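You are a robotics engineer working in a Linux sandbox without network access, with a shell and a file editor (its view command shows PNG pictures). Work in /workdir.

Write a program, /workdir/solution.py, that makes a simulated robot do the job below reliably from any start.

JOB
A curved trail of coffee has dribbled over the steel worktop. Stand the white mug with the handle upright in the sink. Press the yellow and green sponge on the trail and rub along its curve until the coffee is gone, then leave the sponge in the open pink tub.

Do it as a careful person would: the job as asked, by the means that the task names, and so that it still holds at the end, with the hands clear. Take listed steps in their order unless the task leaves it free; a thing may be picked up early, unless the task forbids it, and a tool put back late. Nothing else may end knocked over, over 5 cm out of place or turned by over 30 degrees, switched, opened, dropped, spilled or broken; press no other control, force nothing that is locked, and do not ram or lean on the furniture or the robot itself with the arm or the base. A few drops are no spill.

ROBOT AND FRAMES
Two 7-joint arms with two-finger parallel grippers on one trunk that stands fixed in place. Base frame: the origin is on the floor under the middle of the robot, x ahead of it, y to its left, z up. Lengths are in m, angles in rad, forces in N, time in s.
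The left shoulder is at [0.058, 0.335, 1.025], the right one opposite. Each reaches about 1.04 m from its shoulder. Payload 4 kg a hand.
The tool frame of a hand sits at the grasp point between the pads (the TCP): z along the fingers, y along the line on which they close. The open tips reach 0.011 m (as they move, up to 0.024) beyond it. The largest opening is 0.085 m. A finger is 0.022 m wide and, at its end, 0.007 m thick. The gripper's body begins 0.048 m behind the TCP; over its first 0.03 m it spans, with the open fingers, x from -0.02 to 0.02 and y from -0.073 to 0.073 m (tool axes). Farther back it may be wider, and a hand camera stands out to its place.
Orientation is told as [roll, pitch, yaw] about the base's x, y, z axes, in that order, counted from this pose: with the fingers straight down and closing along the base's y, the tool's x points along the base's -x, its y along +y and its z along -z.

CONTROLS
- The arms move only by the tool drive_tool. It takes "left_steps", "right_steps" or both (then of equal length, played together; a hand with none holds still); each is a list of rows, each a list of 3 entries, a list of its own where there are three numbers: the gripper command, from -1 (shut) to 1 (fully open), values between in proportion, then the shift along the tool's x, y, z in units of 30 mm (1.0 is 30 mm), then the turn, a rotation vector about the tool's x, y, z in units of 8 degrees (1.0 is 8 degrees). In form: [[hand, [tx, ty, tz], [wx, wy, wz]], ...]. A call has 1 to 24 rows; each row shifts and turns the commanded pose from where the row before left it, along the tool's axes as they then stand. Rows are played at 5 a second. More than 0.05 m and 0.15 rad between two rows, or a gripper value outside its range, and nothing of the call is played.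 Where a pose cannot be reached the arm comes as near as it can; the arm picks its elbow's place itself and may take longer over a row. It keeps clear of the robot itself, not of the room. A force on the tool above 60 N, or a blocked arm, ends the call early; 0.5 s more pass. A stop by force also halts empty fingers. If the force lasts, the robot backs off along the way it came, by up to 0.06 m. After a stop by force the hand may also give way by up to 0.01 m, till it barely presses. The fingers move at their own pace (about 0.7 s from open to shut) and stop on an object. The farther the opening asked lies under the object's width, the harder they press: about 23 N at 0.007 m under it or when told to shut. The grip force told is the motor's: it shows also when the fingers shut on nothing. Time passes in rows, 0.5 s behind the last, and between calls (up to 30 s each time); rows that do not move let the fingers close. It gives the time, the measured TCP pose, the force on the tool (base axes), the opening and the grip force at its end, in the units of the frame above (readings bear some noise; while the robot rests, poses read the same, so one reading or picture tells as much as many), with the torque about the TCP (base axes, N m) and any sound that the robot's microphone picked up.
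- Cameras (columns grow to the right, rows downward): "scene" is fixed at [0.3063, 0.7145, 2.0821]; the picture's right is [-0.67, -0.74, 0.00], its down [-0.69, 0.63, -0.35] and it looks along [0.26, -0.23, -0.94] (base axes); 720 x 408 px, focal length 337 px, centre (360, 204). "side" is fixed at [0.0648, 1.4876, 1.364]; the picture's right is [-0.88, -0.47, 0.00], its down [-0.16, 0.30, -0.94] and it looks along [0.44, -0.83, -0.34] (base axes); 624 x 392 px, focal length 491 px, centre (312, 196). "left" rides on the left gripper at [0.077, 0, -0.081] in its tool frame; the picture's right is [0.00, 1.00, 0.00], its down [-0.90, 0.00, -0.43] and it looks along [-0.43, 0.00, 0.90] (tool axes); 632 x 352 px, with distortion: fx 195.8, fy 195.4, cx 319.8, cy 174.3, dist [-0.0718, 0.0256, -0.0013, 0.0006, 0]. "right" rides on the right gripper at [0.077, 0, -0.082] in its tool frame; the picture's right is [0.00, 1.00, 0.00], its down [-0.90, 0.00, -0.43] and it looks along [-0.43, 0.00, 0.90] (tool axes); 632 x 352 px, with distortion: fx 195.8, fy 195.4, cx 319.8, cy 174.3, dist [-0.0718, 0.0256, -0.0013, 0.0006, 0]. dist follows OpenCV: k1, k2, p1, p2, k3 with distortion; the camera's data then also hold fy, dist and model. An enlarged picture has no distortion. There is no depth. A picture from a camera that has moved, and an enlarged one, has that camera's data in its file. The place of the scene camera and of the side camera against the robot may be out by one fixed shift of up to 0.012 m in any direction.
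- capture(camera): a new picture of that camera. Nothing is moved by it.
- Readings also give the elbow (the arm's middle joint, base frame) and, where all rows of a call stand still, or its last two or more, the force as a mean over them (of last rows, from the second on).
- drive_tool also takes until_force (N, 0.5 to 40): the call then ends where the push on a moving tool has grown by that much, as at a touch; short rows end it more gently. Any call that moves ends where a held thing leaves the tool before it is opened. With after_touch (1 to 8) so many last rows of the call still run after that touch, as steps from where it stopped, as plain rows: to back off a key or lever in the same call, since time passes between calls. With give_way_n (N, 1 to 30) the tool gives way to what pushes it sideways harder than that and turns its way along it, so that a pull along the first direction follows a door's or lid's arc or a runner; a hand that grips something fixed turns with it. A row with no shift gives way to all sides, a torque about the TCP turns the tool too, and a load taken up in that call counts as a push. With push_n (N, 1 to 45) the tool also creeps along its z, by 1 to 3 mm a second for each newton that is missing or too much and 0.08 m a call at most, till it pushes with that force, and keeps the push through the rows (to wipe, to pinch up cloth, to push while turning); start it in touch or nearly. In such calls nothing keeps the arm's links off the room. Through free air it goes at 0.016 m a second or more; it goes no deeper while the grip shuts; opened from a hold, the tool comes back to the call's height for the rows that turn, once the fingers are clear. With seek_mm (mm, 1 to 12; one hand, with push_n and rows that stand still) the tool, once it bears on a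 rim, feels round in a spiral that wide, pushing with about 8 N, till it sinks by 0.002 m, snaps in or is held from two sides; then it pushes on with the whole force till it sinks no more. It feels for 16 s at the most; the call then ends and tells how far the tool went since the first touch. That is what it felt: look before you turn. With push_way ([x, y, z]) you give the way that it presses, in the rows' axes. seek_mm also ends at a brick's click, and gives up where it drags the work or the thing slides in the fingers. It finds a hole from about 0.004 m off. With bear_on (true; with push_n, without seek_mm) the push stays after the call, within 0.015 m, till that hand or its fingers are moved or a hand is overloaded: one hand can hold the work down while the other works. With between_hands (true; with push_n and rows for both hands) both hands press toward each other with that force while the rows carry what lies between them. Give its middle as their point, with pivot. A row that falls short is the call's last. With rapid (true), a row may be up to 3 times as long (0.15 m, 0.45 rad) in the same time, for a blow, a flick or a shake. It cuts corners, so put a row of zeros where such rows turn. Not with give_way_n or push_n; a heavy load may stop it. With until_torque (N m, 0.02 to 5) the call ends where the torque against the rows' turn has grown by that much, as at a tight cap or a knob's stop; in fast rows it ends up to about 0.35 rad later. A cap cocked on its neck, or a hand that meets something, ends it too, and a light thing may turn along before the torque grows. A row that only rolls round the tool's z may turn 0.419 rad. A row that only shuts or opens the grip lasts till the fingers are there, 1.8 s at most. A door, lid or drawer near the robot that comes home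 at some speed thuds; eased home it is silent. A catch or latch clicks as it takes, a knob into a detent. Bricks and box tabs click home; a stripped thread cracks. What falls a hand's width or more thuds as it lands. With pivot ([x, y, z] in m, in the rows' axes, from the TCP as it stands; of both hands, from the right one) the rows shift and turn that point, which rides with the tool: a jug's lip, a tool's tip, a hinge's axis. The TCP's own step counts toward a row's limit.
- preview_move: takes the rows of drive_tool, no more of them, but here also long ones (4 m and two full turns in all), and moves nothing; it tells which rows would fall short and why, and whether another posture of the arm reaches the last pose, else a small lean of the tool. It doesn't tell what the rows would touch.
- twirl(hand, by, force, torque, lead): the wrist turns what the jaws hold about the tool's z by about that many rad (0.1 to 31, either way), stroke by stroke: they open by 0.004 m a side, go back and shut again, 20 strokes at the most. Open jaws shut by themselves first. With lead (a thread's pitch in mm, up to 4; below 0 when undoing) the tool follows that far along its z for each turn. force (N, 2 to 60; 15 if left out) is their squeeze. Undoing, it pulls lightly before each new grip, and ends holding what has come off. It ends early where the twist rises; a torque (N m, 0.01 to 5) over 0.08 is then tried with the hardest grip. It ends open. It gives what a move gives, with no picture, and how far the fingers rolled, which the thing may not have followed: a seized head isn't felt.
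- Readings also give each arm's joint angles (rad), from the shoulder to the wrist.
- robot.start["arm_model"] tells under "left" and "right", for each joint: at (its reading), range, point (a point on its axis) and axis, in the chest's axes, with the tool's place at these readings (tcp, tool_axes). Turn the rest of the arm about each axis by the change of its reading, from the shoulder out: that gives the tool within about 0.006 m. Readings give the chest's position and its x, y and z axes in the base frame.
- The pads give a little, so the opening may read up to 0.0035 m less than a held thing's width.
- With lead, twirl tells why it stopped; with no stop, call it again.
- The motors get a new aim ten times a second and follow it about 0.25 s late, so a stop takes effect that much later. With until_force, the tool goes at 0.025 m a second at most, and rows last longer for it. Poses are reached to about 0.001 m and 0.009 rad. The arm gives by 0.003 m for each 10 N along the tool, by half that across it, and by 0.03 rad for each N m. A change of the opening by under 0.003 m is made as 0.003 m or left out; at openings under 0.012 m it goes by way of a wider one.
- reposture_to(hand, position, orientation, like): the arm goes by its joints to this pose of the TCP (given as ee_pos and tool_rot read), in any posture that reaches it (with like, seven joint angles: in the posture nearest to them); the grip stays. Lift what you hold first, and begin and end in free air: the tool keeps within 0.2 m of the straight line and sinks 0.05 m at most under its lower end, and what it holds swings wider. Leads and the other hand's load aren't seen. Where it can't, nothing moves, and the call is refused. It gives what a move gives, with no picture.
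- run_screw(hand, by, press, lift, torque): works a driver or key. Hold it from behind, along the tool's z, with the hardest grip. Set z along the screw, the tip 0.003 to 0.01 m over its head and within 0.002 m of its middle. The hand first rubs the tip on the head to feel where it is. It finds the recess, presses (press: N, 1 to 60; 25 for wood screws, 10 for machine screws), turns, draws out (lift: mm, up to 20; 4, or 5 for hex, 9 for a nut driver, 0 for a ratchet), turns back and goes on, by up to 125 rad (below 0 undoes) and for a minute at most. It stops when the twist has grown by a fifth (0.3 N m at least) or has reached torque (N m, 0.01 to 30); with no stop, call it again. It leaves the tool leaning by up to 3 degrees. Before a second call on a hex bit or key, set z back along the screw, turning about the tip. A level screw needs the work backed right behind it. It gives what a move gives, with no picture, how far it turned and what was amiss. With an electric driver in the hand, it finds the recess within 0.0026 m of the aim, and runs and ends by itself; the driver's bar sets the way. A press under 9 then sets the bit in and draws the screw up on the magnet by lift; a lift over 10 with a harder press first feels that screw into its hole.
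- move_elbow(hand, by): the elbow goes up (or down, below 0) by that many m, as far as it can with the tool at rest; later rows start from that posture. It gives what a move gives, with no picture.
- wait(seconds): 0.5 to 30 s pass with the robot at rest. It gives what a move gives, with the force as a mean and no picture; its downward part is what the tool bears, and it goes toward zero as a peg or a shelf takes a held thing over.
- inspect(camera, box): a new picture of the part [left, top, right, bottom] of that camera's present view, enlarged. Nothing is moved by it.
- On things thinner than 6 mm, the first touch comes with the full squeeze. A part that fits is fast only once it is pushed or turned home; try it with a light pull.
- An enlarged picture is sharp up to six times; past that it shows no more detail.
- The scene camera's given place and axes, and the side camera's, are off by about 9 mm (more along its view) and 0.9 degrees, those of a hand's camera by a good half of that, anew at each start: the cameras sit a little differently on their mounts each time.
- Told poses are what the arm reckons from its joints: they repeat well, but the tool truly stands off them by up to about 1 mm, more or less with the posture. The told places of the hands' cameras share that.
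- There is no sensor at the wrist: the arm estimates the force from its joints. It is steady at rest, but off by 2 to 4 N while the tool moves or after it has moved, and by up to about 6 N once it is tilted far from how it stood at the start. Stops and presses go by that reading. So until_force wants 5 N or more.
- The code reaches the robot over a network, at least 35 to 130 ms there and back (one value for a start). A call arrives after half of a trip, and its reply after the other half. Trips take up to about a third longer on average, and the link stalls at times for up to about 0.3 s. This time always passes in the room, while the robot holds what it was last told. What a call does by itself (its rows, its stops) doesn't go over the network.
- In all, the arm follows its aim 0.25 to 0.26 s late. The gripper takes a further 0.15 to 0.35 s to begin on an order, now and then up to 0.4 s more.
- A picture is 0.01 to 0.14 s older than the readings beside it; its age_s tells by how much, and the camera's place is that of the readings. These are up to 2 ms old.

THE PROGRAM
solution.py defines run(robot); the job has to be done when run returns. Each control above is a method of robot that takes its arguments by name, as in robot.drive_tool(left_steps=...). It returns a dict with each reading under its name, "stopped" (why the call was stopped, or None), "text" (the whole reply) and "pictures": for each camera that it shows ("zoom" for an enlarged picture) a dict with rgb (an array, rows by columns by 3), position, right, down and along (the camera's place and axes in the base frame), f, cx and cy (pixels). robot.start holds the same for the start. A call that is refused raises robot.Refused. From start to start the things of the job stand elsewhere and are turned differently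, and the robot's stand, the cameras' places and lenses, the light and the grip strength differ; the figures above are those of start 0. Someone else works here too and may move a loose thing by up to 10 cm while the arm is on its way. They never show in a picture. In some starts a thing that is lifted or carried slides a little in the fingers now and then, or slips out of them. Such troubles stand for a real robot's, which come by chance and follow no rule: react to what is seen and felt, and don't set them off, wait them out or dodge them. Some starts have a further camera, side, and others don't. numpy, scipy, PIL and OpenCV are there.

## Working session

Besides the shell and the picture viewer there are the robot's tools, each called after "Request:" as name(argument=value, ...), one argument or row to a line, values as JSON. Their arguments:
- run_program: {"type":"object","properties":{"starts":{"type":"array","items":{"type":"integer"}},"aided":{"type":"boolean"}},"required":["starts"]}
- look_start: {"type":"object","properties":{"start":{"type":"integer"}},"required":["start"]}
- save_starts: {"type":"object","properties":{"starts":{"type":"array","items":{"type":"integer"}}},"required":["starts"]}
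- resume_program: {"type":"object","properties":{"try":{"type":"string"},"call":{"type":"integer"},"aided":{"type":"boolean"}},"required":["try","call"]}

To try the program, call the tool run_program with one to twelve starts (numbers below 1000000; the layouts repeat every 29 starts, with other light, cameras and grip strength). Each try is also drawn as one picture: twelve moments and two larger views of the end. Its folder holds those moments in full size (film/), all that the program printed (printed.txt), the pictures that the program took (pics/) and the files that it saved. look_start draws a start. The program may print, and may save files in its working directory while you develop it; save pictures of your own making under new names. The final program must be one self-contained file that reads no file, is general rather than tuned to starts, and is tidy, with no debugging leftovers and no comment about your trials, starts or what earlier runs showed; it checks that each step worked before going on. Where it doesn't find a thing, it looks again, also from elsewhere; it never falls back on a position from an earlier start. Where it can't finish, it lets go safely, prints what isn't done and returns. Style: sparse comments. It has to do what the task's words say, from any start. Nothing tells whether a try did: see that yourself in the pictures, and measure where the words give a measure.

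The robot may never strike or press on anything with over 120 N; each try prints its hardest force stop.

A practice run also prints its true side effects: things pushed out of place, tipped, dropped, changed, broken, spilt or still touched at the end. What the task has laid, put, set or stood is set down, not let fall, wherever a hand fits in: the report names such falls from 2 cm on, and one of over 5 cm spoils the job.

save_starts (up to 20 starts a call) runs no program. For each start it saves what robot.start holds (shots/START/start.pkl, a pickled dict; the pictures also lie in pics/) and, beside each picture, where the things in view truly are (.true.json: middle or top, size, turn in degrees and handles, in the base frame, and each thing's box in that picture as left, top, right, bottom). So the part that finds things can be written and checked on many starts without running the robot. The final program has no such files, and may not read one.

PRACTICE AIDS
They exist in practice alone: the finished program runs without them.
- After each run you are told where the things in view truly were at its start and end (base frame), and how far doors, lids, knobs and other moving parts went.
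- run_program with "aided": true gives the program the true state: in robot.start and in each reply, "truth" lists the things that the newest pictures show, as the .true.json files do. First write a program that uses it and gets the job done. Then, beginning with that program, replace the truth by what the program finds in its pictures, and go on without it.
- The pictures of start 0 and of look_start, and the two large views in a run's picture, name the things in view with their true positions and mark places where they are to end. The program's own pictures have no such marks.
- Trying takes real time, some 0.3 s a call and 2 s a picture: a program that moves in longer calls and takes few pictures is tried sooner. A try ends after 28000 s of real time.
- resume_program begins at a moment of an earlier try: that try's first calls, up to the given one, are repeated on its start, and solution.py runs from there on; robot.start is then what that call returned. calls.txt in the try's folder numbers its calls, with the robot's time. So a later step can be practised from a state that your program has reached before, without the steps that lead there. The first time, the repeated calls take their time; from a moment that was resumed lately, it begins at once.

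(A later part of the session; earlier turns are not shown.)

```bash
cd /workdir && ls && cat build.sh && cat src/0_head.py src/1_vision.py
```

```text
__pycache__
build.sh
dev.py
ev.py
ev2.py
explore.py
mont.py
motion.py
pics
pm.py
runs
shots
solution.py
src
start0
tri.py
v
#!/bin/bash
cd /workdir
if [ "$1" = final ]; then cat src/[0-3]_*.py | grep -v '^ *DBG\[' > solution.py; else cat src/[0-9]_*.py > solution.py; fi
python -m py_compile solution.py
"""Stand the mug in the sink, wipe up the coffee with the sponge, leave the sponge in the tub."""
import cv2
import numpy as np
from scipy import ndimage
from scipy.spatial.transform import Rotation

# Sizes of the furniture and the things, in m. Their places come from the hand camera.
WORKTOP = 0.86
SINK_FLOOR = WORKTOP - 0.175
SINK_FROM_DRAIN = np.array([[-0.30, -0.39], [0.09, 0.39]])
MUG_RADIUS, MUG_HEIGHT, MUG_WALL = 0.04, 0.10, 0.005
SPONGE_LENGTH, SPONGE_WIDTH, SPONGE_HEIGHT = 0.09, 0.06, 0.032
TUB_RADIUS, TUB_HEIGHT = 0.103, 0.126

UP = np.array([0.0, 0.0, 1.0])
rad = np.radians
norm = np.linalg.norm


class GiveUp(Exception):
    pass


def unit(angle):
    return np.array([np.cos(angle), np.sin(angle)])


def at(xy, z):
    return np.array([xy[0], xy[1], z])


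def wrap(angle):
    return (angle + np.pi) % (2 * np.pi) - np.pi


class Grid:
    """A level square of cells; rows run along x, columns along y."""

    def __init__(self, centre, half, cell):
        self.cell = cell
        self.origin = np.asarray(centre)[:2] - half
        self.shape = (int(2 * half / cell) + 1,) * 2
        self.xy = self.place(np.moveaxis(np.indices(self.shape), 0, -1))

    def place(self, index):
        return self.origin + np.asarray(index) * self.cell

    def peak(self, score):
        index = np.unravel_index(np.argmax(score), score.shape)
        return self.place(index), float(score[index])

    def shifted(self, image, by):
        move = np.float32([[1, 0, -by[1] / self.cell], [0, 1, -by[0] / self.cell]])
        return cv2.warpAffine(image, move, self.shape, borderMode=cv2.BORDER_REPLICATE)

    def disc(self, radius):
        size = 2 * int(round(radius / self.cell)) + 1
        return cv2.getStructuringElement(cv2.MORPH_ELLIPSE, (size, size))


class View:
    """A hand camera picture as log colours, balanced on the grey steel."""

    def __init__(self, picture):
        self.camera = picture
        logs = np.log(picture['rgb'].astype(np.float32) + 6)
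        sample = cv2.blur(logs, (5, 5))[::4, ::4].reshape(-1, 3)
        sample = sample[(sample[:, 1] > np.log(45)) & (sample[:, 1] < np.log(200))]
        tint = sample - sample.mean(1, keepdims=True)
        cast = np.zeros(3, np.float32)
        for limit in (0.2, 0.12, 0.08):
            grey = norm(tint - cast, axis=1) < limit
            if grey.any():
                cast = np.median(tint[grey], axis=0)
        self.logs = logs - cast

    def sample(self, xy, z):
        """The log colours at places on a level plane, and which of them are in the picture."""
        c = self.camera
        ray = np.dstack([xy, np.full(xy.shape[:2], z)]) - c['position']
        depth = np.maximum(ray @ c['along'], 1e-3)
        x, y = ray @ c['right'] / depth, ray @ c['down'] / depth
        r2 = np.minimum(x * x + y * y, 9)
        k1, k2, p1, p2, k3 = c.get('dist', np.zeros(5))
        gain = 1 + r2 * (k1 + r2 * (k2 + r2 * k3))
        u = c['cx'] + c['f'] * (x * gain + 2 * p1 * x * y + p2 * (r2 + 2 * x * x))
        v = c['cy'] + c.get('fy', c['f']) * (y * gain + p1 * (r2 + 2 * y * y) + 2 * p2 * x * y)
        rows, columns = self.logs.shape[:2]
        seen = (r2 < 9) & (u >= 0) & (u <= columns - 1) & (v >= 0) & (v <= rows - 1)
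        u, v = (np.where(seen, a, -9).astype(np.float32) for a in (u, v))
        return cv2.remap(self.logs, u, v, cv2.INTER_LINEAR, borderValue=(4.2,) * 3), seen


def whiteness(logs):
    return logs.mean(2) - 2 * np.maximum(np.ptp(logs, axis=2) - 0.12, 0)


def agree(grid, scores):
    """The best place over several views, which may differ by a few mm."""
    if len(scores) > 1:
        scores = [0.9 * cv2.dilate(s, grid.disc(0.004)) + 0.1 * s for s in scores]
    return grid.peak(np.mean(scores, axis=0))


def rim_score(view, grid, z):
    """How well a thin white ring of the mug's size, with a colourless inside, fits round each cell."""
    logs, _ = view.sample(grid.xy, z)
    white = whiteness(logs)
    grey = np.clip((0.3 - np.ptp(logs, axis=2)) / 0.1, 0, 1)
    radius = MUG_RADIUS - MUG_WALL / 2
    angles = rad(np.arange(0, 360, 10))
    outward, inward = 0, 0
    for angle in angles:
        inner, rim, outer = (grid.shifted(white, (radius + d) * unit(angle)) for d in (-0.006, 0, 0.006))
        weight = grid.shifted(grey, radius * unit(angle)) / len(angles)
        outward = outward + weight * np.clip((rim - outer) / 0.25, -0.2, 1)
        inward = inward + weight * np.clip((rim - inner) / 0.15, -0.5, 1)
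    inside = grid.disc(0.03).astype(np.float32)
    tint = cv2.filter2D(logs[..., 1] - logs[..., ::2].mean(2), -1, inside / inside.sum())
    return np.sqrt(np.maximum(outward, 0) * np.maximum(inward, 0)) * np.clip((0.07 - abs(tint)) / 0.035, 0, 1)


def find_mug(views, near, half, floor, least=0.55):
    """The middle of the rim of a mug that stands on this floor, or None."""
    grid = Grid(near, half + MUG_RADIUS + 0.005, 0.0015)
    within = (abs(grid.xy - near) <= half).all(2)
    top = floor + MUG_HEIGHT
    scores = [within * np.max([rim_score(v, grid, top + dz) for dz in (-0.006, 0, 0.006)], axis=0) for v in views]
    middle, score = agree(grid, scores)
    DBG['mug'] = score
    return middle if score > least else None


def find_handle(views, middle, floor):
    angles = rad(np.arange(0, 360, 4))
    out = unit(angles).T[:, None]
    across = unit(angles + np.pi / 2).T[:, None]
    line = middle + out * np.linspace(0.048, 0.072, 9)[None, :, None]
    total = 0
    for view in views:
        ridges = []
        for drop in (0.01, 0.02):
            left, bar, right = (whiteness(view.sample(line + d * across, floor + MUG_HEIGHT - drop)[0])
                                for d in (-0.012, 0, 0.012))
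            ridges.append(np.clip(bar - np.maximum(left, right), -0.1, 0.4).mean(1))
        total = total + np.max(ridges, axis=0)
    DBG['handle'] = total.max() / len(views)
    return angles[np.argmax(ndimage.gaussian_filter1d(total, 1, mode='wrap'))]


def blobs(mask):
    labels, count = ndimage.label(mask)
    return [labels == k for k in 1 + np.flatnonzero(np.bincount(labels.ravel(), minlength=count + 1)[1:] > 100)]


def find_sponge(view, near, half, top):
    """The middle of the sponge's upper face and the angle of its long side, or None."""
    grid = Grid(near, half + SPONGE_LENGTH / 2, 0.001)
    r, g, b = cv2.split(cv2.GaussianBlur(view.sample(grid.xy, top)[0], (0, 0), 1.2))
    green = (g - r > 0.35) & (g - b > 0.25)
    yellow = (g - b > 0.35) & (abs(g - r) < 0.18)
    found = []
    for mask in (green, yellow):
        for blob in blobs(cv2.morphologyEx(mask.astype(np.uint8), cv2.MORPH_OPEN, grid.disc(0.005))):
            cells = np.argwhere(blob)
            middle, sides, angle = cv2.minAreaRect(cells.astype(np.float32))
            width, length = np.sort(sides) * grid.cell
            misfit = abs(length / SPONGE_LENGTH - 1) + abs(width / SPONGE_WIDTH - 1)
            if misfit < 0.45 and len(cells) > 0.7 * sides[0] * sides[1]:
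                found.append((misfit, grid.place(middle), rad(angle + (90 if sides[0] < sides[1] else 0))))
        if found:
            DBG['sponge'] = min(f[0] for f in found)
            return min(found, key=lambda f: f[0])[1:]
    return None


def tub_score(view, grid, z):
    logs, seen = view.sample(grid.xy, z)
    r, g, b = cv2.split(logs)
    pink = (np.clip((r - g - 0.1) / 0.1, 0, 1) * (g - b < 0.5 * (r - g)) * seen).astype(np.float32)
    total = 0
    for angle in rad(np.arange(0, 360, 8)):
        inner, outer = ((TUB_RADIUS + d) * unit(angle) for d in (-0.004, 0.004))
        step = grid.shifted(logs, inner) - grid.shifted(logs, outer)
        total = total + grid.shifted(pink, inner) * (0.2 + 0.8 * np.minimum(np.abs(step).max(2) / 0.2, 1))
    return total / 45


def find_tub(views, near, half):
    """The middle of the pink rim at the tub's height, or None; the flat lid is too small there."""
    grid = Grid(near, half + TUB_RADIUS + 0.005, 0.0025 if half < 0.15 else 0.004)
    top = WORKTOP + TUB_HEIGHT
    scores = [np.max([tub_score(v, grid, top + dz) for dz in (-0.005, 0, 0.005)], axis=0) for v in views]
    middle, score = agree(grid, scores)
    DBG['tub'] = score
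    return middle if score > 0.45 else None


def drain_score(view, grid):
    light = view.sample(grid.xy, SINK_FLOOR)[0].mean(2)
    holes = cv2.morphologyEx(cv2.GaussianBlur(light, (0, 0), 0.7), cv2.MORPH_BLACKHAT, grid.disc(0.006))
    holes = np.minimum(holes, 0.3)
    offset = np.moveaxis(np.indices((81, 81)) - 40, 0, -1) * grid.cell
    radius, angle = norm(offset, axis=2), np.arctan2(offset[..., 1], offset[..., 0])
    sectors = []
    for middle in rad(np.arange(0, 360, 60)):
        sector = abs(wrap(angle - middle)) < rad(40)
        rings = sector & ((abs(radius - 0.018) < 0.003) | (abs(radius - 0.036) < 0.003))
        plain = sector & (radius > 0.044) & (radius < 0.058)
        sectors.append(cv2.filter2D(holes, -1, rings / rings.sum() - 1.5 * plain / plain.sum()))
    return np.min(sectors, axis=0)


def find_drain(views, near, half):
    grid = Grid(near, half, 0.002)
    middle, score = agree(grid, [drain_score(v, grid) for v in views])
    DBG['drain'] = score
    return middle if score > 0.03 else None


def sink_room(views, drain):
    """For each cell of the sink's floor, the distance to the nearest dish or wall."""
    grid = Grid(drain, 0.42, 0.003)
    low, high = drain + SINK_FROM_DRAIN
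    inside = ((grid.xy > low + 0.025) & (grid.xy < high - 0.025)).all(2)
    taken, looks = 0, 0
    for view in views:
        logs, seen = view.sample(grid.xy, SINK_FLOOR)
        light = logs.mean(2) - np.median(logs.mean(2)[inside & seen])
        odd = (light > 0.45) | ((light > 0.1) & (np.ptp(logs, axis=2) > 0.15))
        odd = cv2.morphologyEx(odd.astype(np.uint8), cv2.MORPH_OPEN, grid.disc(0.006))
        taken, looks = taken + (odd & seen), looks + seen
    free = inside & (taken < looks) & (norm(grid.xy - drain, axis=2) > 0.03)
    return grid, ndimage.distance_transform_edt(free) * grid.cell


def find_trail(view, near, half):
    """A grid on the worktop and the cells that the coffee covers, or None."""
    grid = Grid(near, half, 0.001)
    logs, seen = view.sample(grid.xy, WORKTOP)
    logs = cv2.GaussianBlur(logs, (0, 0), 1.5)
    r, g, b = cv2.split(logs)
    light = logs.mean(2)
    darker = cv2.morphologyEx(light, cv2.MORPH_BLACKHAT, np.ones((61, 61), np.uint8))
    brown = seen & (r - b > 0.2) & (r - g > 0.12) & (g - b > 0.15 * (r - g)) & (darker > 0.2)
    brown = cv2.morphologyEx(brown.astype(np.uint8), cv2.MORPH_OPEN, grid.disc(0.002))
    best, best_score = None, 0.0006
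    for blob in blobs(cv2.morphologyEx(brown, cv2.MORPH_CLOSE, grid.disc(0.008))):
        near_by, around = (cv2.dilate(blob.astype(np.uint8), grid.disc(d)) > 0 for d in (0.005, 0.015))
        steel = np.mean(np.ptp(logs[around & ~near_by], axis=1) < 0.17)
        score = blob.sum() * grid.cell ** 2 * steel
        if steel > 0.45 and score > best_score:
            best, best_score = blob, score
    DBG['trail'] = best_score
    return None if best is None else (grid, best)


def centre_line(points):
    """Places along the middle of the trail from end to end."""
    middle = points.mean(0)
    axes = np.linalg.eigh(np.cov(points.T))[1][:, ::-1]
    along, across = ((points - middle) @ axes).T
    curve = np.polyfit(along, across, 3)
    steps = np.linspace(*np.percentile(along, [1.5, 98.5]), 8)
    return middle + np.c_[steps, np.polyval(curve, steps)] @ axes.T


def stain_left(view, grid, trail):
    """How much browner the trail is than the steel beside it, in its worst quarter."""
    r, _, b = cv2.split(view.sample(grid.xy, WORKTOP)[0])
    depth = (ndimage.distance_transform_edt(trail) - ndimage.distance_transform_edt(~trail)) * grid.cell
    inside, outside = ((abs(depth - d) < 0.0025).astype(np.float32) for d in (0.005, -0.005))
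    means = [cv2.GaussianBlur((r - b) * band, (0, 0), 5) / (cv2.GaussianBlur(band, (0, 0), 5) + 1e-6)
             for band in (inside, outside)]
    outline = abs(depth) < 0.0011
    step = (means[0] - means[1])[outline]
    line = centre_line(grid.xy[trail])
    order = np.argsort(grid.xy[outline] @ (line[-1] - line[0]))
    DBG['parts'] = np.round([part.mean() for part in np.array_split(step[order], 4)], 3)
    return max(part.mean() for part in np.array_split(step[order], 4))
```

```bash
cd /workdir && cat src/2_arm.py src/3_job.py src/9_dev.py
```

```text
TOOL_DOWN = np.diag([-1.0, 1.0, -1.0])
FULL_OPENING = 0.085
MOST_LEAN = rad(32)


def attitude(yaw, lean):
    """The tool's axes: turned by yaw about the vertical, then the fingers swung toward the level vector lean."""
    swing = Rotation.from_rotvec([lean[1], -lean[0], 0])
    return (swing * Rotation.from_euler('z', yaw)).as_matrix() @ TOOL_DOWN


class Arm:
    def __init__(self, robot, side):
        self.robot, self.side = robot, side
        self.opening, self.yaw = FULL_OPENING, 0.0
        model = robot.start['arm_model'][side]
        joints = np.array(model['point'])
        self.shoulder = robot.start['chest position'] + np.array(robot.start['chest axes']).T @ joints[1]
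        self.upper_arm = norm(joints[3] - joints[1])
        self.forearm = norm(joints[5] - joints[3])
        self.hand = norm(model['tcp'] - joints[5])
        self.read(robot.start)

    def read(self, reply):
        self.pos = np.array(reply[self.side + '_ee_pos'])
        self.axes = Rotation.from_euler('xyz', reply[self.side + '_tool_rot']).as_matrix() @ TOOL_DOWN
        self.width = reply[self.side + '_grip_width']
        self.squeeze = reply[self.side + '_grip_force']
        self.elbow = np.array(reply[self.side + '_elbow'])
        self.stopped = reply['stopped']
        fingers = self.axes[:, 2]
        level = max(norm(fingers[:2]), 1e-9)
        self.lean = fingers[:2] * np.arctan2(level, -fingers[2]) / level
        turn = attitude(0, self.lean).T @ self.axes
        self.yaw += wrap(-np.arctan2(turn[1, 0], turn[0, 0]) - self.yaw)

    def bearing(self, place):
        return np.arctan2(place[1] - self.shoulder[1], place[0] - self.shoulder[0])

    def wrist(self, pos, lean):
        return pos - self.hand * attitude(0, lean)[:, 2] - self.shoulder

    def reaches(self, pos, lean):
        return norm(self.wrist(pos, lean)) < self.upper_arm + self.forearm - 0.013

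    def lean_for(self, pos, least=0.0):
        """The smallest outward lean with which the arm reaches pos."""
        for angle in np.arange(least, MOST_LEAN, rad(1)):
            lean = angle * unit(self.bearing(pos))
            if self.reaches(pos, lean):
                break
        return lean

    def play(self, poses, **options):
        pos, axes, rows = self.pos, self.axes, []
        for next_pos, next_axes in poses:
            shift = axes.T @ (next_pos - pos) / 0.03
            turn = Rotation.from_matrix(axes.T @ next_axes).as_rotvec() / rad(8)
            rows.append([2 * self.opening / FULL_OPENING - 1, shift.tolist(), turn.tolist()])
            pos, axes = next_pos, next_axes
        self.read(self.robot.drive_tool(**{self.side + '_steps': rows}, **options))

    def go(self, pos, yaw=None, lean=None, step=0.035, **options):
        """Moves in a straight line; tells whether it got there unhindered."""
        start = np.r_[self.pos, self.yaw, self.lean]
        end = np.r_[pos, self.yaw if yaw is None else yaw, self.lean if lean is None else lean]
        change = end - start
        count = int(np.ceil(max(norm(change[:3]) / step, norm(change[3:]) / 0.13, 1)))
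        path = np.linspace(start, end, count + 1)[1:]
        for first in range(0, count, 20):
            self.play([(p[:3], attitude(p[3], p[4:])) for p in path[first:first + 20]], **options)
            if self.stopped:
                return False
        return norm(self.pos - pos) < 0.008

    def set_opening(self, opening):
        self.opening = opening
        self.play([(self.pos, self.axes)] * 4)

    def elbow_aside(self):
        wrist = self.wrist(self.pos, self.lean)
        return abs((self.elbow - self.shoulder)[:2] @ unit(np.arctan2(wrist[1], wrist[0]) + np.pi / 2))

    def square_up(self, yaw):
        """Takes the posture with the elbow on top, in which the wrist can turn from yaw to nearly a full turn less."""
        wrist = self.wrist(self.pos, (0, 0))
        span, a, b = norm(wrist), self.upper_arm, self.forearm
        bearing = np.arctan2(wrist[1], wrist[0])
        lift = np.arccos(wrist[2] / span) - np.arccos(np.clip((a * a + span * span - b * b) / (2 * a * span), -1, 1))
        bend = np.arccos(np.clip((span * span - a * a - b * b) / (2 * a * b), -1, 1))
        like = [-bearing, lift, 0, bend, 0, np.pi - lift - bend, bearing - yaw - np.pi]
        self.yaw = yaw
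        self.read(self.robot.reposture_to(hand=self.side, position=self.pos.tolist(), orientation=[0, 0, float(yaw)],
                                          like=[float(q) for q in like]))

    def raise_elbow(self):
        try:
            self.read(self.robot.move_elbow(hand=self.side, by=0.15))
        except self.robot.Refused:
            pass


TRIES = 5
LOOK_HEIGHT = WORKTOP + 0.28
MUG_GRIP_DEPTH = 0.015
SPONGE_GRIP = 0.04
WIPE_FORCE = 8


class Lost(Exception):
    """The thing is no longer in the fingers."""


class Job:
    def __init__(self, robot):
        self.robot = robot
        self.arm = Arm(robot, 'left')
        self.home = self.arm.pos
        self.front = self.arm.shoulder[:2] + [0.58, 0]
        self.held = None
        self.drain = self.tub = None

    def look(self):
        return View(self.robot.capture(camera='left')['pictures']['left'])

    def check_grip(self):
        arm = self.arm
        firm = arm.squeeze > 2.5 and arm.width > 0.002
        if self.held and not firm:
            self.held = None
            raise Lost

    def move(self, pos, yaw=None, lean=None):
        """A move through free air."""
        arm = self.arm
        for _ in range(3):
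            arrived = arm.go(pos, yaw, lean)
            self.check_grip()
            if not arrived or arm.elbow_aside() > 0.11:
                arm.raise_elbow()
            if arrived:
                return
        raise GiveUp('the arm is hindered')

    def feel(self, pos, force=6):
        """A slow move that ends at a touch; tells whether there was one."""
        self.arm.go(pos, step=0.02, until_force=force)
        self.check_grip()
        return bool(self.arm.stopped)

    def rise(self, z):
        """Up to height z, drawing back toward the shoulder as far as the reach needs it."""
        arm = self.arm
        if arm.pos[2] < z:
            pos = at(arm.pos, z)
            while not arm.reaches(pos, arm.lean):
                pos[:2] -= 0.005 * unit(arm.bearing(pos))
            self.move(pos)

    def release(self, opening):
        self.held = None
        self.arm.set_opening(opening)

    def look_from(self, xy, z=LOOK_HEIGHT):
        """With the camera on the robot's side of the hand, where the steel throws back no glare."""
        arm = self.arm
        pos = at(xy, z)
        self.rise(WORKTOP + 0.16)
        self.move(pos, arm.bearing(pos) - rad(18), arm.lean_for(pos, rad(5)))
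        return self.look()

    def search(self, what, find):
        """Looks from one place after another until find(latest views) gives something."""
        views = []
        for offset in ([-0.06, 0.085], [-0.06, -0.085], [-0.02, 0], [-0.14, 0], [-0.06, 0.22], [-0.08, -0.15]):
            views.append(self.look_from(self.front + offset))
            found = find(views[::-1])
            if found is not None:
                return found
        raise GiveUp(f"the {what} wasn't found")

    def get_ready(self):
        other = Arm(self.robot, 'right')
        if other.pos[0] > 0.31:
            other.go(np.r_[0.30, other.pos[1:]])
        self.arm.square_up(self.arm.bearing(self.arm.pos) - rad(25))

    def survey(self):
        def landmarks(views):
            if self.drain is None:
                self.drain = find_drain(views[:1], self.front + [0.15, 0.5], 0.35)
            if len(views) > 1:
                self.tub = find_tub(views[:2], self.front + [0.1, -0.1], 0.3)
            return None if self.drain is None or self.tub is None else views

        return self.search('sink or the tub', landmarks)

    # The mug

    def choose_spot(self):
        """A free place on the sink's floor, as near to the arm as the room allows."""
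        arm, views = self.arm, []
        for offset, z in (([-0.23, -0.23], 0.22), ([-0.21, -0.09], 0.17), ([-0.17, -0.16], 0.17)):
            pos = at(self.drain + offset, WORKTOP + z)
            self.move(pos, arm.bearing(pos) - np.pi, arm.lean_for(pos, rad(20)))
            views.append(self.look())
            drain = find_drain(views[-2:], self.drain, 0.2)
            if drain is None or len(views) < 2:
                continue
            self.drain = drain
            grid, room = sink_room(views[-2:], drain)
            distance = norm(grid.xy - arm.shoulder[:2], axis=2)
            spot, score = grid.peak(np.where(room > 0.075, np.minimum(room, 0.105) - 0.15 * distance, -1))
            DBG['spot'] = (spot, room.max(), score)
            if score > -1:
                return spot
        raise GiveUp('no free place was found in the sink')

    def mug_hold(self, mug, side, tilt, floor):
        """The pose that pinches the mug's wall on this side, leaning along the wall."""
        pos = at(mug + (MUG_RADIUS - MUG_WALL / 2) * unit(side), floor + MUG_HEIGHT - MUG_GRIP_DEPTH)
        return pos, side - 1.5 * np.pi, tilt * unit(side - np.pi / 2)

    def choose_side(self, mug, handle, tilt, floor, avoid):
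        def merit(side):
            pos, _, lean = self.mug_hold(mug, side, tilt, floor)
            clear = min([abs(wrap(side - a)) for a in [handle] + avoid] + [rad(60)])
            near_tub = norm(pos[:2] - self.tub) < TUB_RADIUS + 0.09
            return clear - 0.2 * abs(side - rad(100)) - 0.5 * near_tub - 2 * (not self.arm.reaches(pos + 0.05 * UP, lean))

        return max(rad(np.arange(15, 171, 5)), key=merit)

    def hover_over_mug(self, mug, side, tilt, floor):
        pos, yaw, lean = self.mug_hold(mug, side, tilt, floor)
        pos = pos + at(-0.03 * unit(side - np.pi / 2), 0.1)
        while not self.arm.reaches(pos, lean):
            pos[:2] -= 0.005 * unit(self.arm.bearing(pos))
        self.arm.opening = 0.046
        self.move(pos, yaw, lean)
        return self.look()

    def take_mug(self, mug, tilt, floor, avoid):
        """One attempt; tells whether the mug is in the fingers."""
        arm, side = self.arm, rad(100)
        for _ in range(3):
            view = self.hover_over_mug(mug, side, tilt, floor)
            seen = find_mug([view], mug, 0.12, floor)
            if seen is None:
                return False
            handle = find_handle([view], seen, floor)
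            best = self.choose_side(seen, handle, tilt, floor, avoid)
            settled = norm(seen - mug) < 0.025 and abs(best - side) < rad(12)
            mug, side = seen, best
            if settled:
                break
        pos, yaw, lean = self.mug_hold(mug, side, tilt, floor)
        self.move(pos + 0.043 * UP, yaw, lean)
        if find_mug([self.look()], mug, 0.012, floor, least=0.33) is None:
            return False
        self.feel(pos, force=8)
        if arm.pos[2] > pos[2] + 0.006:
            avoid.append(side)
            return False
        arm.set_opening(0)
        if 0.002 < arm.width < 0.013:
            self.held = 'mug'
            return True
        if arm.width > 0.002:
            avoid.append(side)
        self.release(0.046)
        return False

    def stand_mug(self, pos, yaw, lean):
        arm = self.arm
        low = self.drain + SINK_FROM_DRAIN[0]
        entry = at([pos[0], min(low[1] + 0.14, pos[1])], WORKTOP + MUG_HEIGHT + 0.04)
        if arm.pos[2] > WORKTOP:
            self.rise(entry[2])
            self.move(entry, yaw, lean)
        self.move(pos + 0.1 * UP, yaw, lean)
        self.move(pos + 0.05 * UP)
        for force in (6, 9):
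            if self.feel(pos - 0.02 * UP, force) and arm.pos[2] < pos[2] + 0.03:
                break
        else:
            raise GiveUp("the mug didn't come down on the sink's floor")
        self.release(0.04)
        self.move(arm.pos + 0.06 * UP)
        self.move(at(0.5 * (pos + entry), WORKTOP + 0.09))
        self.entry = entry

    def mug_into_sink(self):
        arm = self.arm
        views = self.survey()
        mug = find_mug(views[:2], self.front, 0.25, WORKTOP)
        spot = self.choose_spot()
        side = arm.bearing(spot) + np.pi / 2
        tilt = norm(arm.lean_for(self.mug_hold(spot, side, 0, SINK_FLOOR)[0] + 0.1 * UP, rad(8)))
        avoid = []
        for _ in range(TRIES):
            if mug is None:
                arm.opening = FULL_OPENING
                mug = self.search('mug', lambda v: find_mug(v[:2], self.front, 0.25, WORKTOP) if v[1:] else None)
            try:
                if self.take_mug(mug, tilt, WORKTOP, avoid):
                    self.stand_mug(*self.mug_hold(spot, side, tilt, SINK_FLOOR))
                    stands = find_mug([self.look()], spot, 0.06, SINK_FLOOR) is not None
                    self.move(self.entry + 0.03 * UP)
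                    if stands:
                        return
            except Lost:
                DBG['lost'] = 'mug'
                self.look()
                self.release(0.046)
            self.rise(WORKTOP + 0.18)
            mug = None
        raise GiveUp("the mug couldn't be stood in the sink")

    # The sponge

    def take_sponge(self):
        arm = self.arm
        top = WORKTOP + SPONGE_HEIGHT
        for _ in range(TRIES):
            arm.opening = FULL_OPENING
            found = self.search('sponge', lambda v: find_sponge(v[0], self.front, 0.3, top))
            self.sponge_view = self.look()
            heights = [0.09, 0.04]
            for _ in range(6):
                middle, angle = found
                pos = at(middle, top - 0.001)
                yaw = arm.yaw + wrap(2 * (angle - arm.yaw)) / 2
                if yaw > arm.bearing(pos) - rad(15):
                    yaw -= np.pi
                lean = arm.lean_for(pos + 0.02 * UP)
                hover = pos - heights[0] * attitude(0, lean)[:, 2]
                while not arm.reaches(hover, lean):
                    hover[:2] -= 0.003 * unit(arm.bearing(hover))
                self.move(hover, yaw, lean)
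                found = find_sponge(self.look(), middle, 0.13, top)
                if found is None:
                    break
                if norm(found[0] - middle) > 0.015 or abs(wrap(2 * (found[1] - angle))) > rad(20):
                    self.rise(top + 0.08)
                    heights = [0.09, 0.04]
                else:
                    heights.pop(0)
                if not heights:
                    if self.pinch_sponge(at(found[0], pos[2])):
                        return
                    break
        raise GiveUp("the sponge couldn't be picked up")

    def pinch_sponge(self, pos):
        arm = self.arm
        self.move(pos - 0.04 * arm.axes[:, 2])
        self.feel(pos, force=7)
        seen = find_sponge(self.look(), pos[:2], 0.04, WORKTOP + SPONGE_HEIGHT)
        DBG['pinch'] = None if seen is None else seen[0] - arm.pos[:2]
        if arm.pos[2] > pos[2] + 0.004 or seen is None or norm(seen[0] - arm.pos[:2]) > 0.017:
            return False
        arm.set_opening(SPONGE_GRIP)
        if arm.squeeze < 2.5 or arm.width > SPONGE_WIDTH:
            self.release(FULL_OPENING)
            return False
        self.held = 'sponge'
        return True

    def with_sponge(self, step):
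        """Does the step, picking the sponge up again whenever it is lost."""
        for _ in range(TRIES):
            try:
                if not self.held:
                    self.take_sponge()
                return step()
            except Lost:
                DBG['lost'] = 'sponge'
                self.look()
                self.release(FULL_OPENING)
        raise GiveUp('the sponge keeps slipping away')

    def look_at_trail(self):
        middle, yaw = self.trail_pose
        pos = at(middle + 0.06 * unit(yaw), WORKTOP + 0.24)
        self.rise(WORKTOP + 0.09)
        self.move(pos, yaw, self.arm.lean_for(pos))
        return self.look()

    def locate_trail(self):
        def aim(trail):
            line = centre_line(trail[0].xy[trail[1]])
            across = np.arctan2(*(line[-1] - line[0])[::-1]) + np.pi / 2
            limit = self.arm.bearing(line[0]) - rad(25)
            self.trail_pose = line.mean(0), limit - (limit - across) % np.pi

        rough = find_trail(self.sponge_view, self.front, 0.3)
        for _ in range(3):
            aim(rough or self.search('trail', lambda v: find_trail(v[0], self.front, 0.3)))
            self.trail = find_trail(self.look_at_trail(), self.trail_pose[0], 0.16)
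            if self.trail:
                return
            rough = None
        raise GiveUp("the trail wasn't found")

    def rub(self, line):
        arm = self.arm
        touch = WORKTOP + SPONGE_HEIGHT
        self.move(at(line[0], touch + 0.03), self.trail_pose[1], arm.lean_for(at(line[0], touch + 0.03)))
        self.feel(at(line[0], touch - 0.008))
        axes = arm.axes
        for _ in range(3):
            stroke = [*line[1:], *line[-2::-1]]
            arm.play([(at(p, arm.pos[2]), axes) for p in stroke], push_n=WIPE_FORCE)
            self.check_grip()
            if arm.stopped:
                break

    def wipe(self):
        if self.trail is None:
            self.locate_trail()
        grid, cells = self.trail
        line = centre_line(grid.xy[cells])
        for _ in range(5):
            self.rub(line)
            left = stain_left(self.look_at_trail(), grid, cells)

    def wipe_trail(self):
        self.trail = None
        self.with_sponge(self.wipe)

    def over_tub(self, z):
        """The pose at height z on the slanted way into the tub."""
        arm = self.arm
        bottom = at(self.tub, WORKTOP + 0.035)
        lean = arm.lean_for(bottom + 0.02 * UP, rad(10))
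        fingers = attitude(0, lean)[:, 2]
        return bottom + fingers * (z - bottom[2]) / fingers[2], arm.bearing(bottom) - np.pi, lean

    def lay_sponge(self):
        arm = self.arm
        rim = WORKTOP + TUB_HEIGHT
        for attempt in range(TRIES):
            self.rise(rim + 0.09)
            for z in (rim + 0.09, rim + 0.055):
                self.move(*self.over_tub(z))
                seen = find_tub([self.look()], self.tub, 0.12)
                moved = seen is None or norm(seen - self.tub) > 0.025
                if seen is None:
                    seen = self.search('tub', lambda v: find_tub(v[:1], self.tub, 0.25))
                self.tub = seen
                if moved:
                    break
            if moved:
                continue
            self.move(*self.over_tub(rim + 0.05))
            self.feel(self.over_tub(WORKTOP + 0.02)[0], force=6 + attempt)
            if arm.pos[2] < WORKTOP + 0.055:
                self.release(SPONGE_WIDTH + 0.01)
            self.move(*self.over_tub(rim + 0.09))
            if not self.held:
                seen = find_sponge(self.look(), self.tub, 0.08, WORKTOP + SPONGE_HEIGHT + 0.005)
                if seen is None:
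                    raise Lost
                return
        raise GiveUp("the sponge couldn't be laid in the tub")

    def sponge_into_tub(self):
        self.with_sponge(self.lay_sponge)

    def withdraw(self):
        self.rise(WORKTOP + 0.2)
        self.move(at(self.front - [0.2, 0], LOOK_HEIGHT), lean=(0, 0))


def run(robot):
    job = Job(robot)
    steps = [('the mug into the sink', job.mug_into_sink), ('wiping up the coffee', job.wipe_trail),
             ('the sponge into the tub', job.sponge_into_tub)]
    try:
        job.get_ready()
        while steps:
            steps[0][1]()
            steps.pop(0)
    except (GiveUp, robot.Refused) as trouble:
        print(f"Not done: {', '.join(name for name, _ in steps)} ({trouble}).")
    job.withdraw()


import json, time, traceback
LOG = open('log.txt', 'w')
def P(*a): print(*a, file=LOG, flush=True)
class _D(dict):
    def __setitem__(s, k, v):
        P('      ', k, np.round(v, 3) if isinstance(v, (float, np.ndarray, np.floating)) else v)
        if k == 'lost': print('LOST', v)
DBG = _D()
np.set_printoptions(precision=3, suppress=True)
_read = Arm.read
def _r(a, r):
    _read(a, r)
    st = [f.name for f in traceback.extract_stack()[:-1] if f.filename == __file__ and not f.name.startswith('_') and f.name not in ('run', 'play', 'go', 'with_sponge')]
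    extra = [l for l in r['text'].split('\n') if not l.startswith(('left', 'right', 'chest', 'time', 'stopped', 'stops so'))]
    P('/'.join(st[-2:]), r['time'], a.pos, round(np.degrees(a.yaw)), np.round(np.degrees(a.lean)), 'w', a.width, a.squeeze, 'e%.2f' % a.elbow_aside(), 'Fz', r[a.side + '_contact_force'][2], (r['stopped'] or '').replace('the force on the tool changed by as much as was asked', 'TOUCH').split(';')[0], extra or '')
Arm.read = _r
_look = Job.look
_n = [0]
def _l(j):
    r = j.robot.capture(camera='left'); _n[0] += 1
    T = {t['name']: t for t in r.get('truth', [])}
    P('   pic', _n[0], *[(n, T[n]['centre'], T[n].get('yaw'), T[n].get('tilt')) for n in ('mug', 'sponge') if n in T])
    return View(r['pictures']['left'])
Job.look = _l
```

```bash
cd /workdir && ./build.sh && echo ok
```

```text
ok
```

Request:
run_program(
  starts=[0,3],
)

```text
start 0: the program ran to its end; ended at 213 s after 119 calls; force stops 0; side effects: none; picture: runs/006_start0/film.png
truly, at the start (base frame, m): mug middle [0.631, 0.269, 0.91], turned -91.0 degrees; sink top [0.715, 0.85, 0.685], turned -90.0 degrees; sponge middle [0.646, 0.389, 0.876]; washing tub middle [0.78, 0.055, 0.923], turned -90.0 degrees; food waste bag middle [0.556, 0.038, 0.891], its own corners [[0.481, 0.133, 0.864], [0.486, -0.055, 0.864], [0.63, -0.04, 0.864], [0.631, 0.117, 0.864]], 63% lying open; draining tray middle [0.55, 0.047, 0.897], turned -90.0 degrees; chopping board middle [0.825, -0.091, 1.09], turned 180.0 degrees
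truly, at the end (base frame, m): mug middle [0.613, 0.558, 0.735], turned -83.0 degrees; sink top [0.715, 0.85, 0.685], turned -90.0 degrees; sponge middle [0.783, 0.055, 0.88]; washing tub middle [0.78, 0.055, 0.923], turned -90.0 degrees; food waste bag middle [0.556, 0.038, 0.891], its own corners [[0.481, 0.133, 0.864], [0.486, -0.055, 0.864], [0.63, -0.04, 0.864], [0.631, 0.117, 0.864]], 63% lying open; draining tray middle [0.55, 0.047, 0.897], turned -90.0 degrees; sieve middle [0.827, 0.375, 1.182], turned -90.0 degrees
truly, parts that move: tap spout turns from -35 (shut) to 25 (open) degrees: 0 at the start, 0 to 0 on the way, 0 at the end; right sink door turns from 0 (shut) to 95 (open) degrees: 0 at the start, 0 to 0 on the way, 0 at the end; corner cupboard door turns from 0 (shut) to 95 (open) degrees: 0 at the start, 0 to 0 on the way, 0 at the end

start 3: the program ran to its end; ended at 48 s after 26 calls; force stops 0; side effects: spotted mug is still touched; picture: runs/006_start3/film.png
truly, at the start (base frame, m): mug middle [0.7, 0.263, 0.91], turned 60.0 degrees; sink top [0.765, 0.85, 0.685], turned -90.0 degrees; sponge middle [0.727, 0.397, 0.876]; washing tub middle [0.83, 0.055, 0.923], turned -90.0 degrees; food waste bag middle [0.606, 0.038, 0.891], its own corners [[0.531, 0.133, 0.864], [0.536, -0.055, 0.864], [0.68, -0.04, 0.864], [0.681, 0.117, 0.864]], 63% lying open; draining tray middle [0.6, 0.047, 0.897], turned -90.0 degrees
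truly, at the end (base frame, m): mug middle [0.454, 0.314, 1.1], turned 57.0 degrees; sink top [0.765, 0.85, 0.685], turned -90.0 degrees; sponge middle [0.727, 0.397, 0.876]; washing tub middle [0.83, 0.055, 0.923], turned -90.0 degrees; food waste bag middle [0.606, 0.038, 0.891], its own corners [[0.531, 0.133, 0.864], [0.536, -0.055, 0.864], [0.68, -0.04, 0.864], [0.681, 0.117, 0.864]], 63% lying open; draining tray middle [0.6, 0.047, 0.897], turned -90.0 degrees; sieve middle [0.877, 0.375, 1.182], turned -90.0 degrees
truly, parts that move: tap spout turns from -35 (shut) to 25 (open) degrees: 0 at the start, 0 to 0 on the way, 0 at the end; right sink door turns from 0 (shut) to 95 (open) degrees: 0 at the start, 0 to 0 on the way, 0 at the end
Not done: the mug into the sink, wiping up the coffee, the sponge into the tub (the mug didn't come down on the sink's floor).
```

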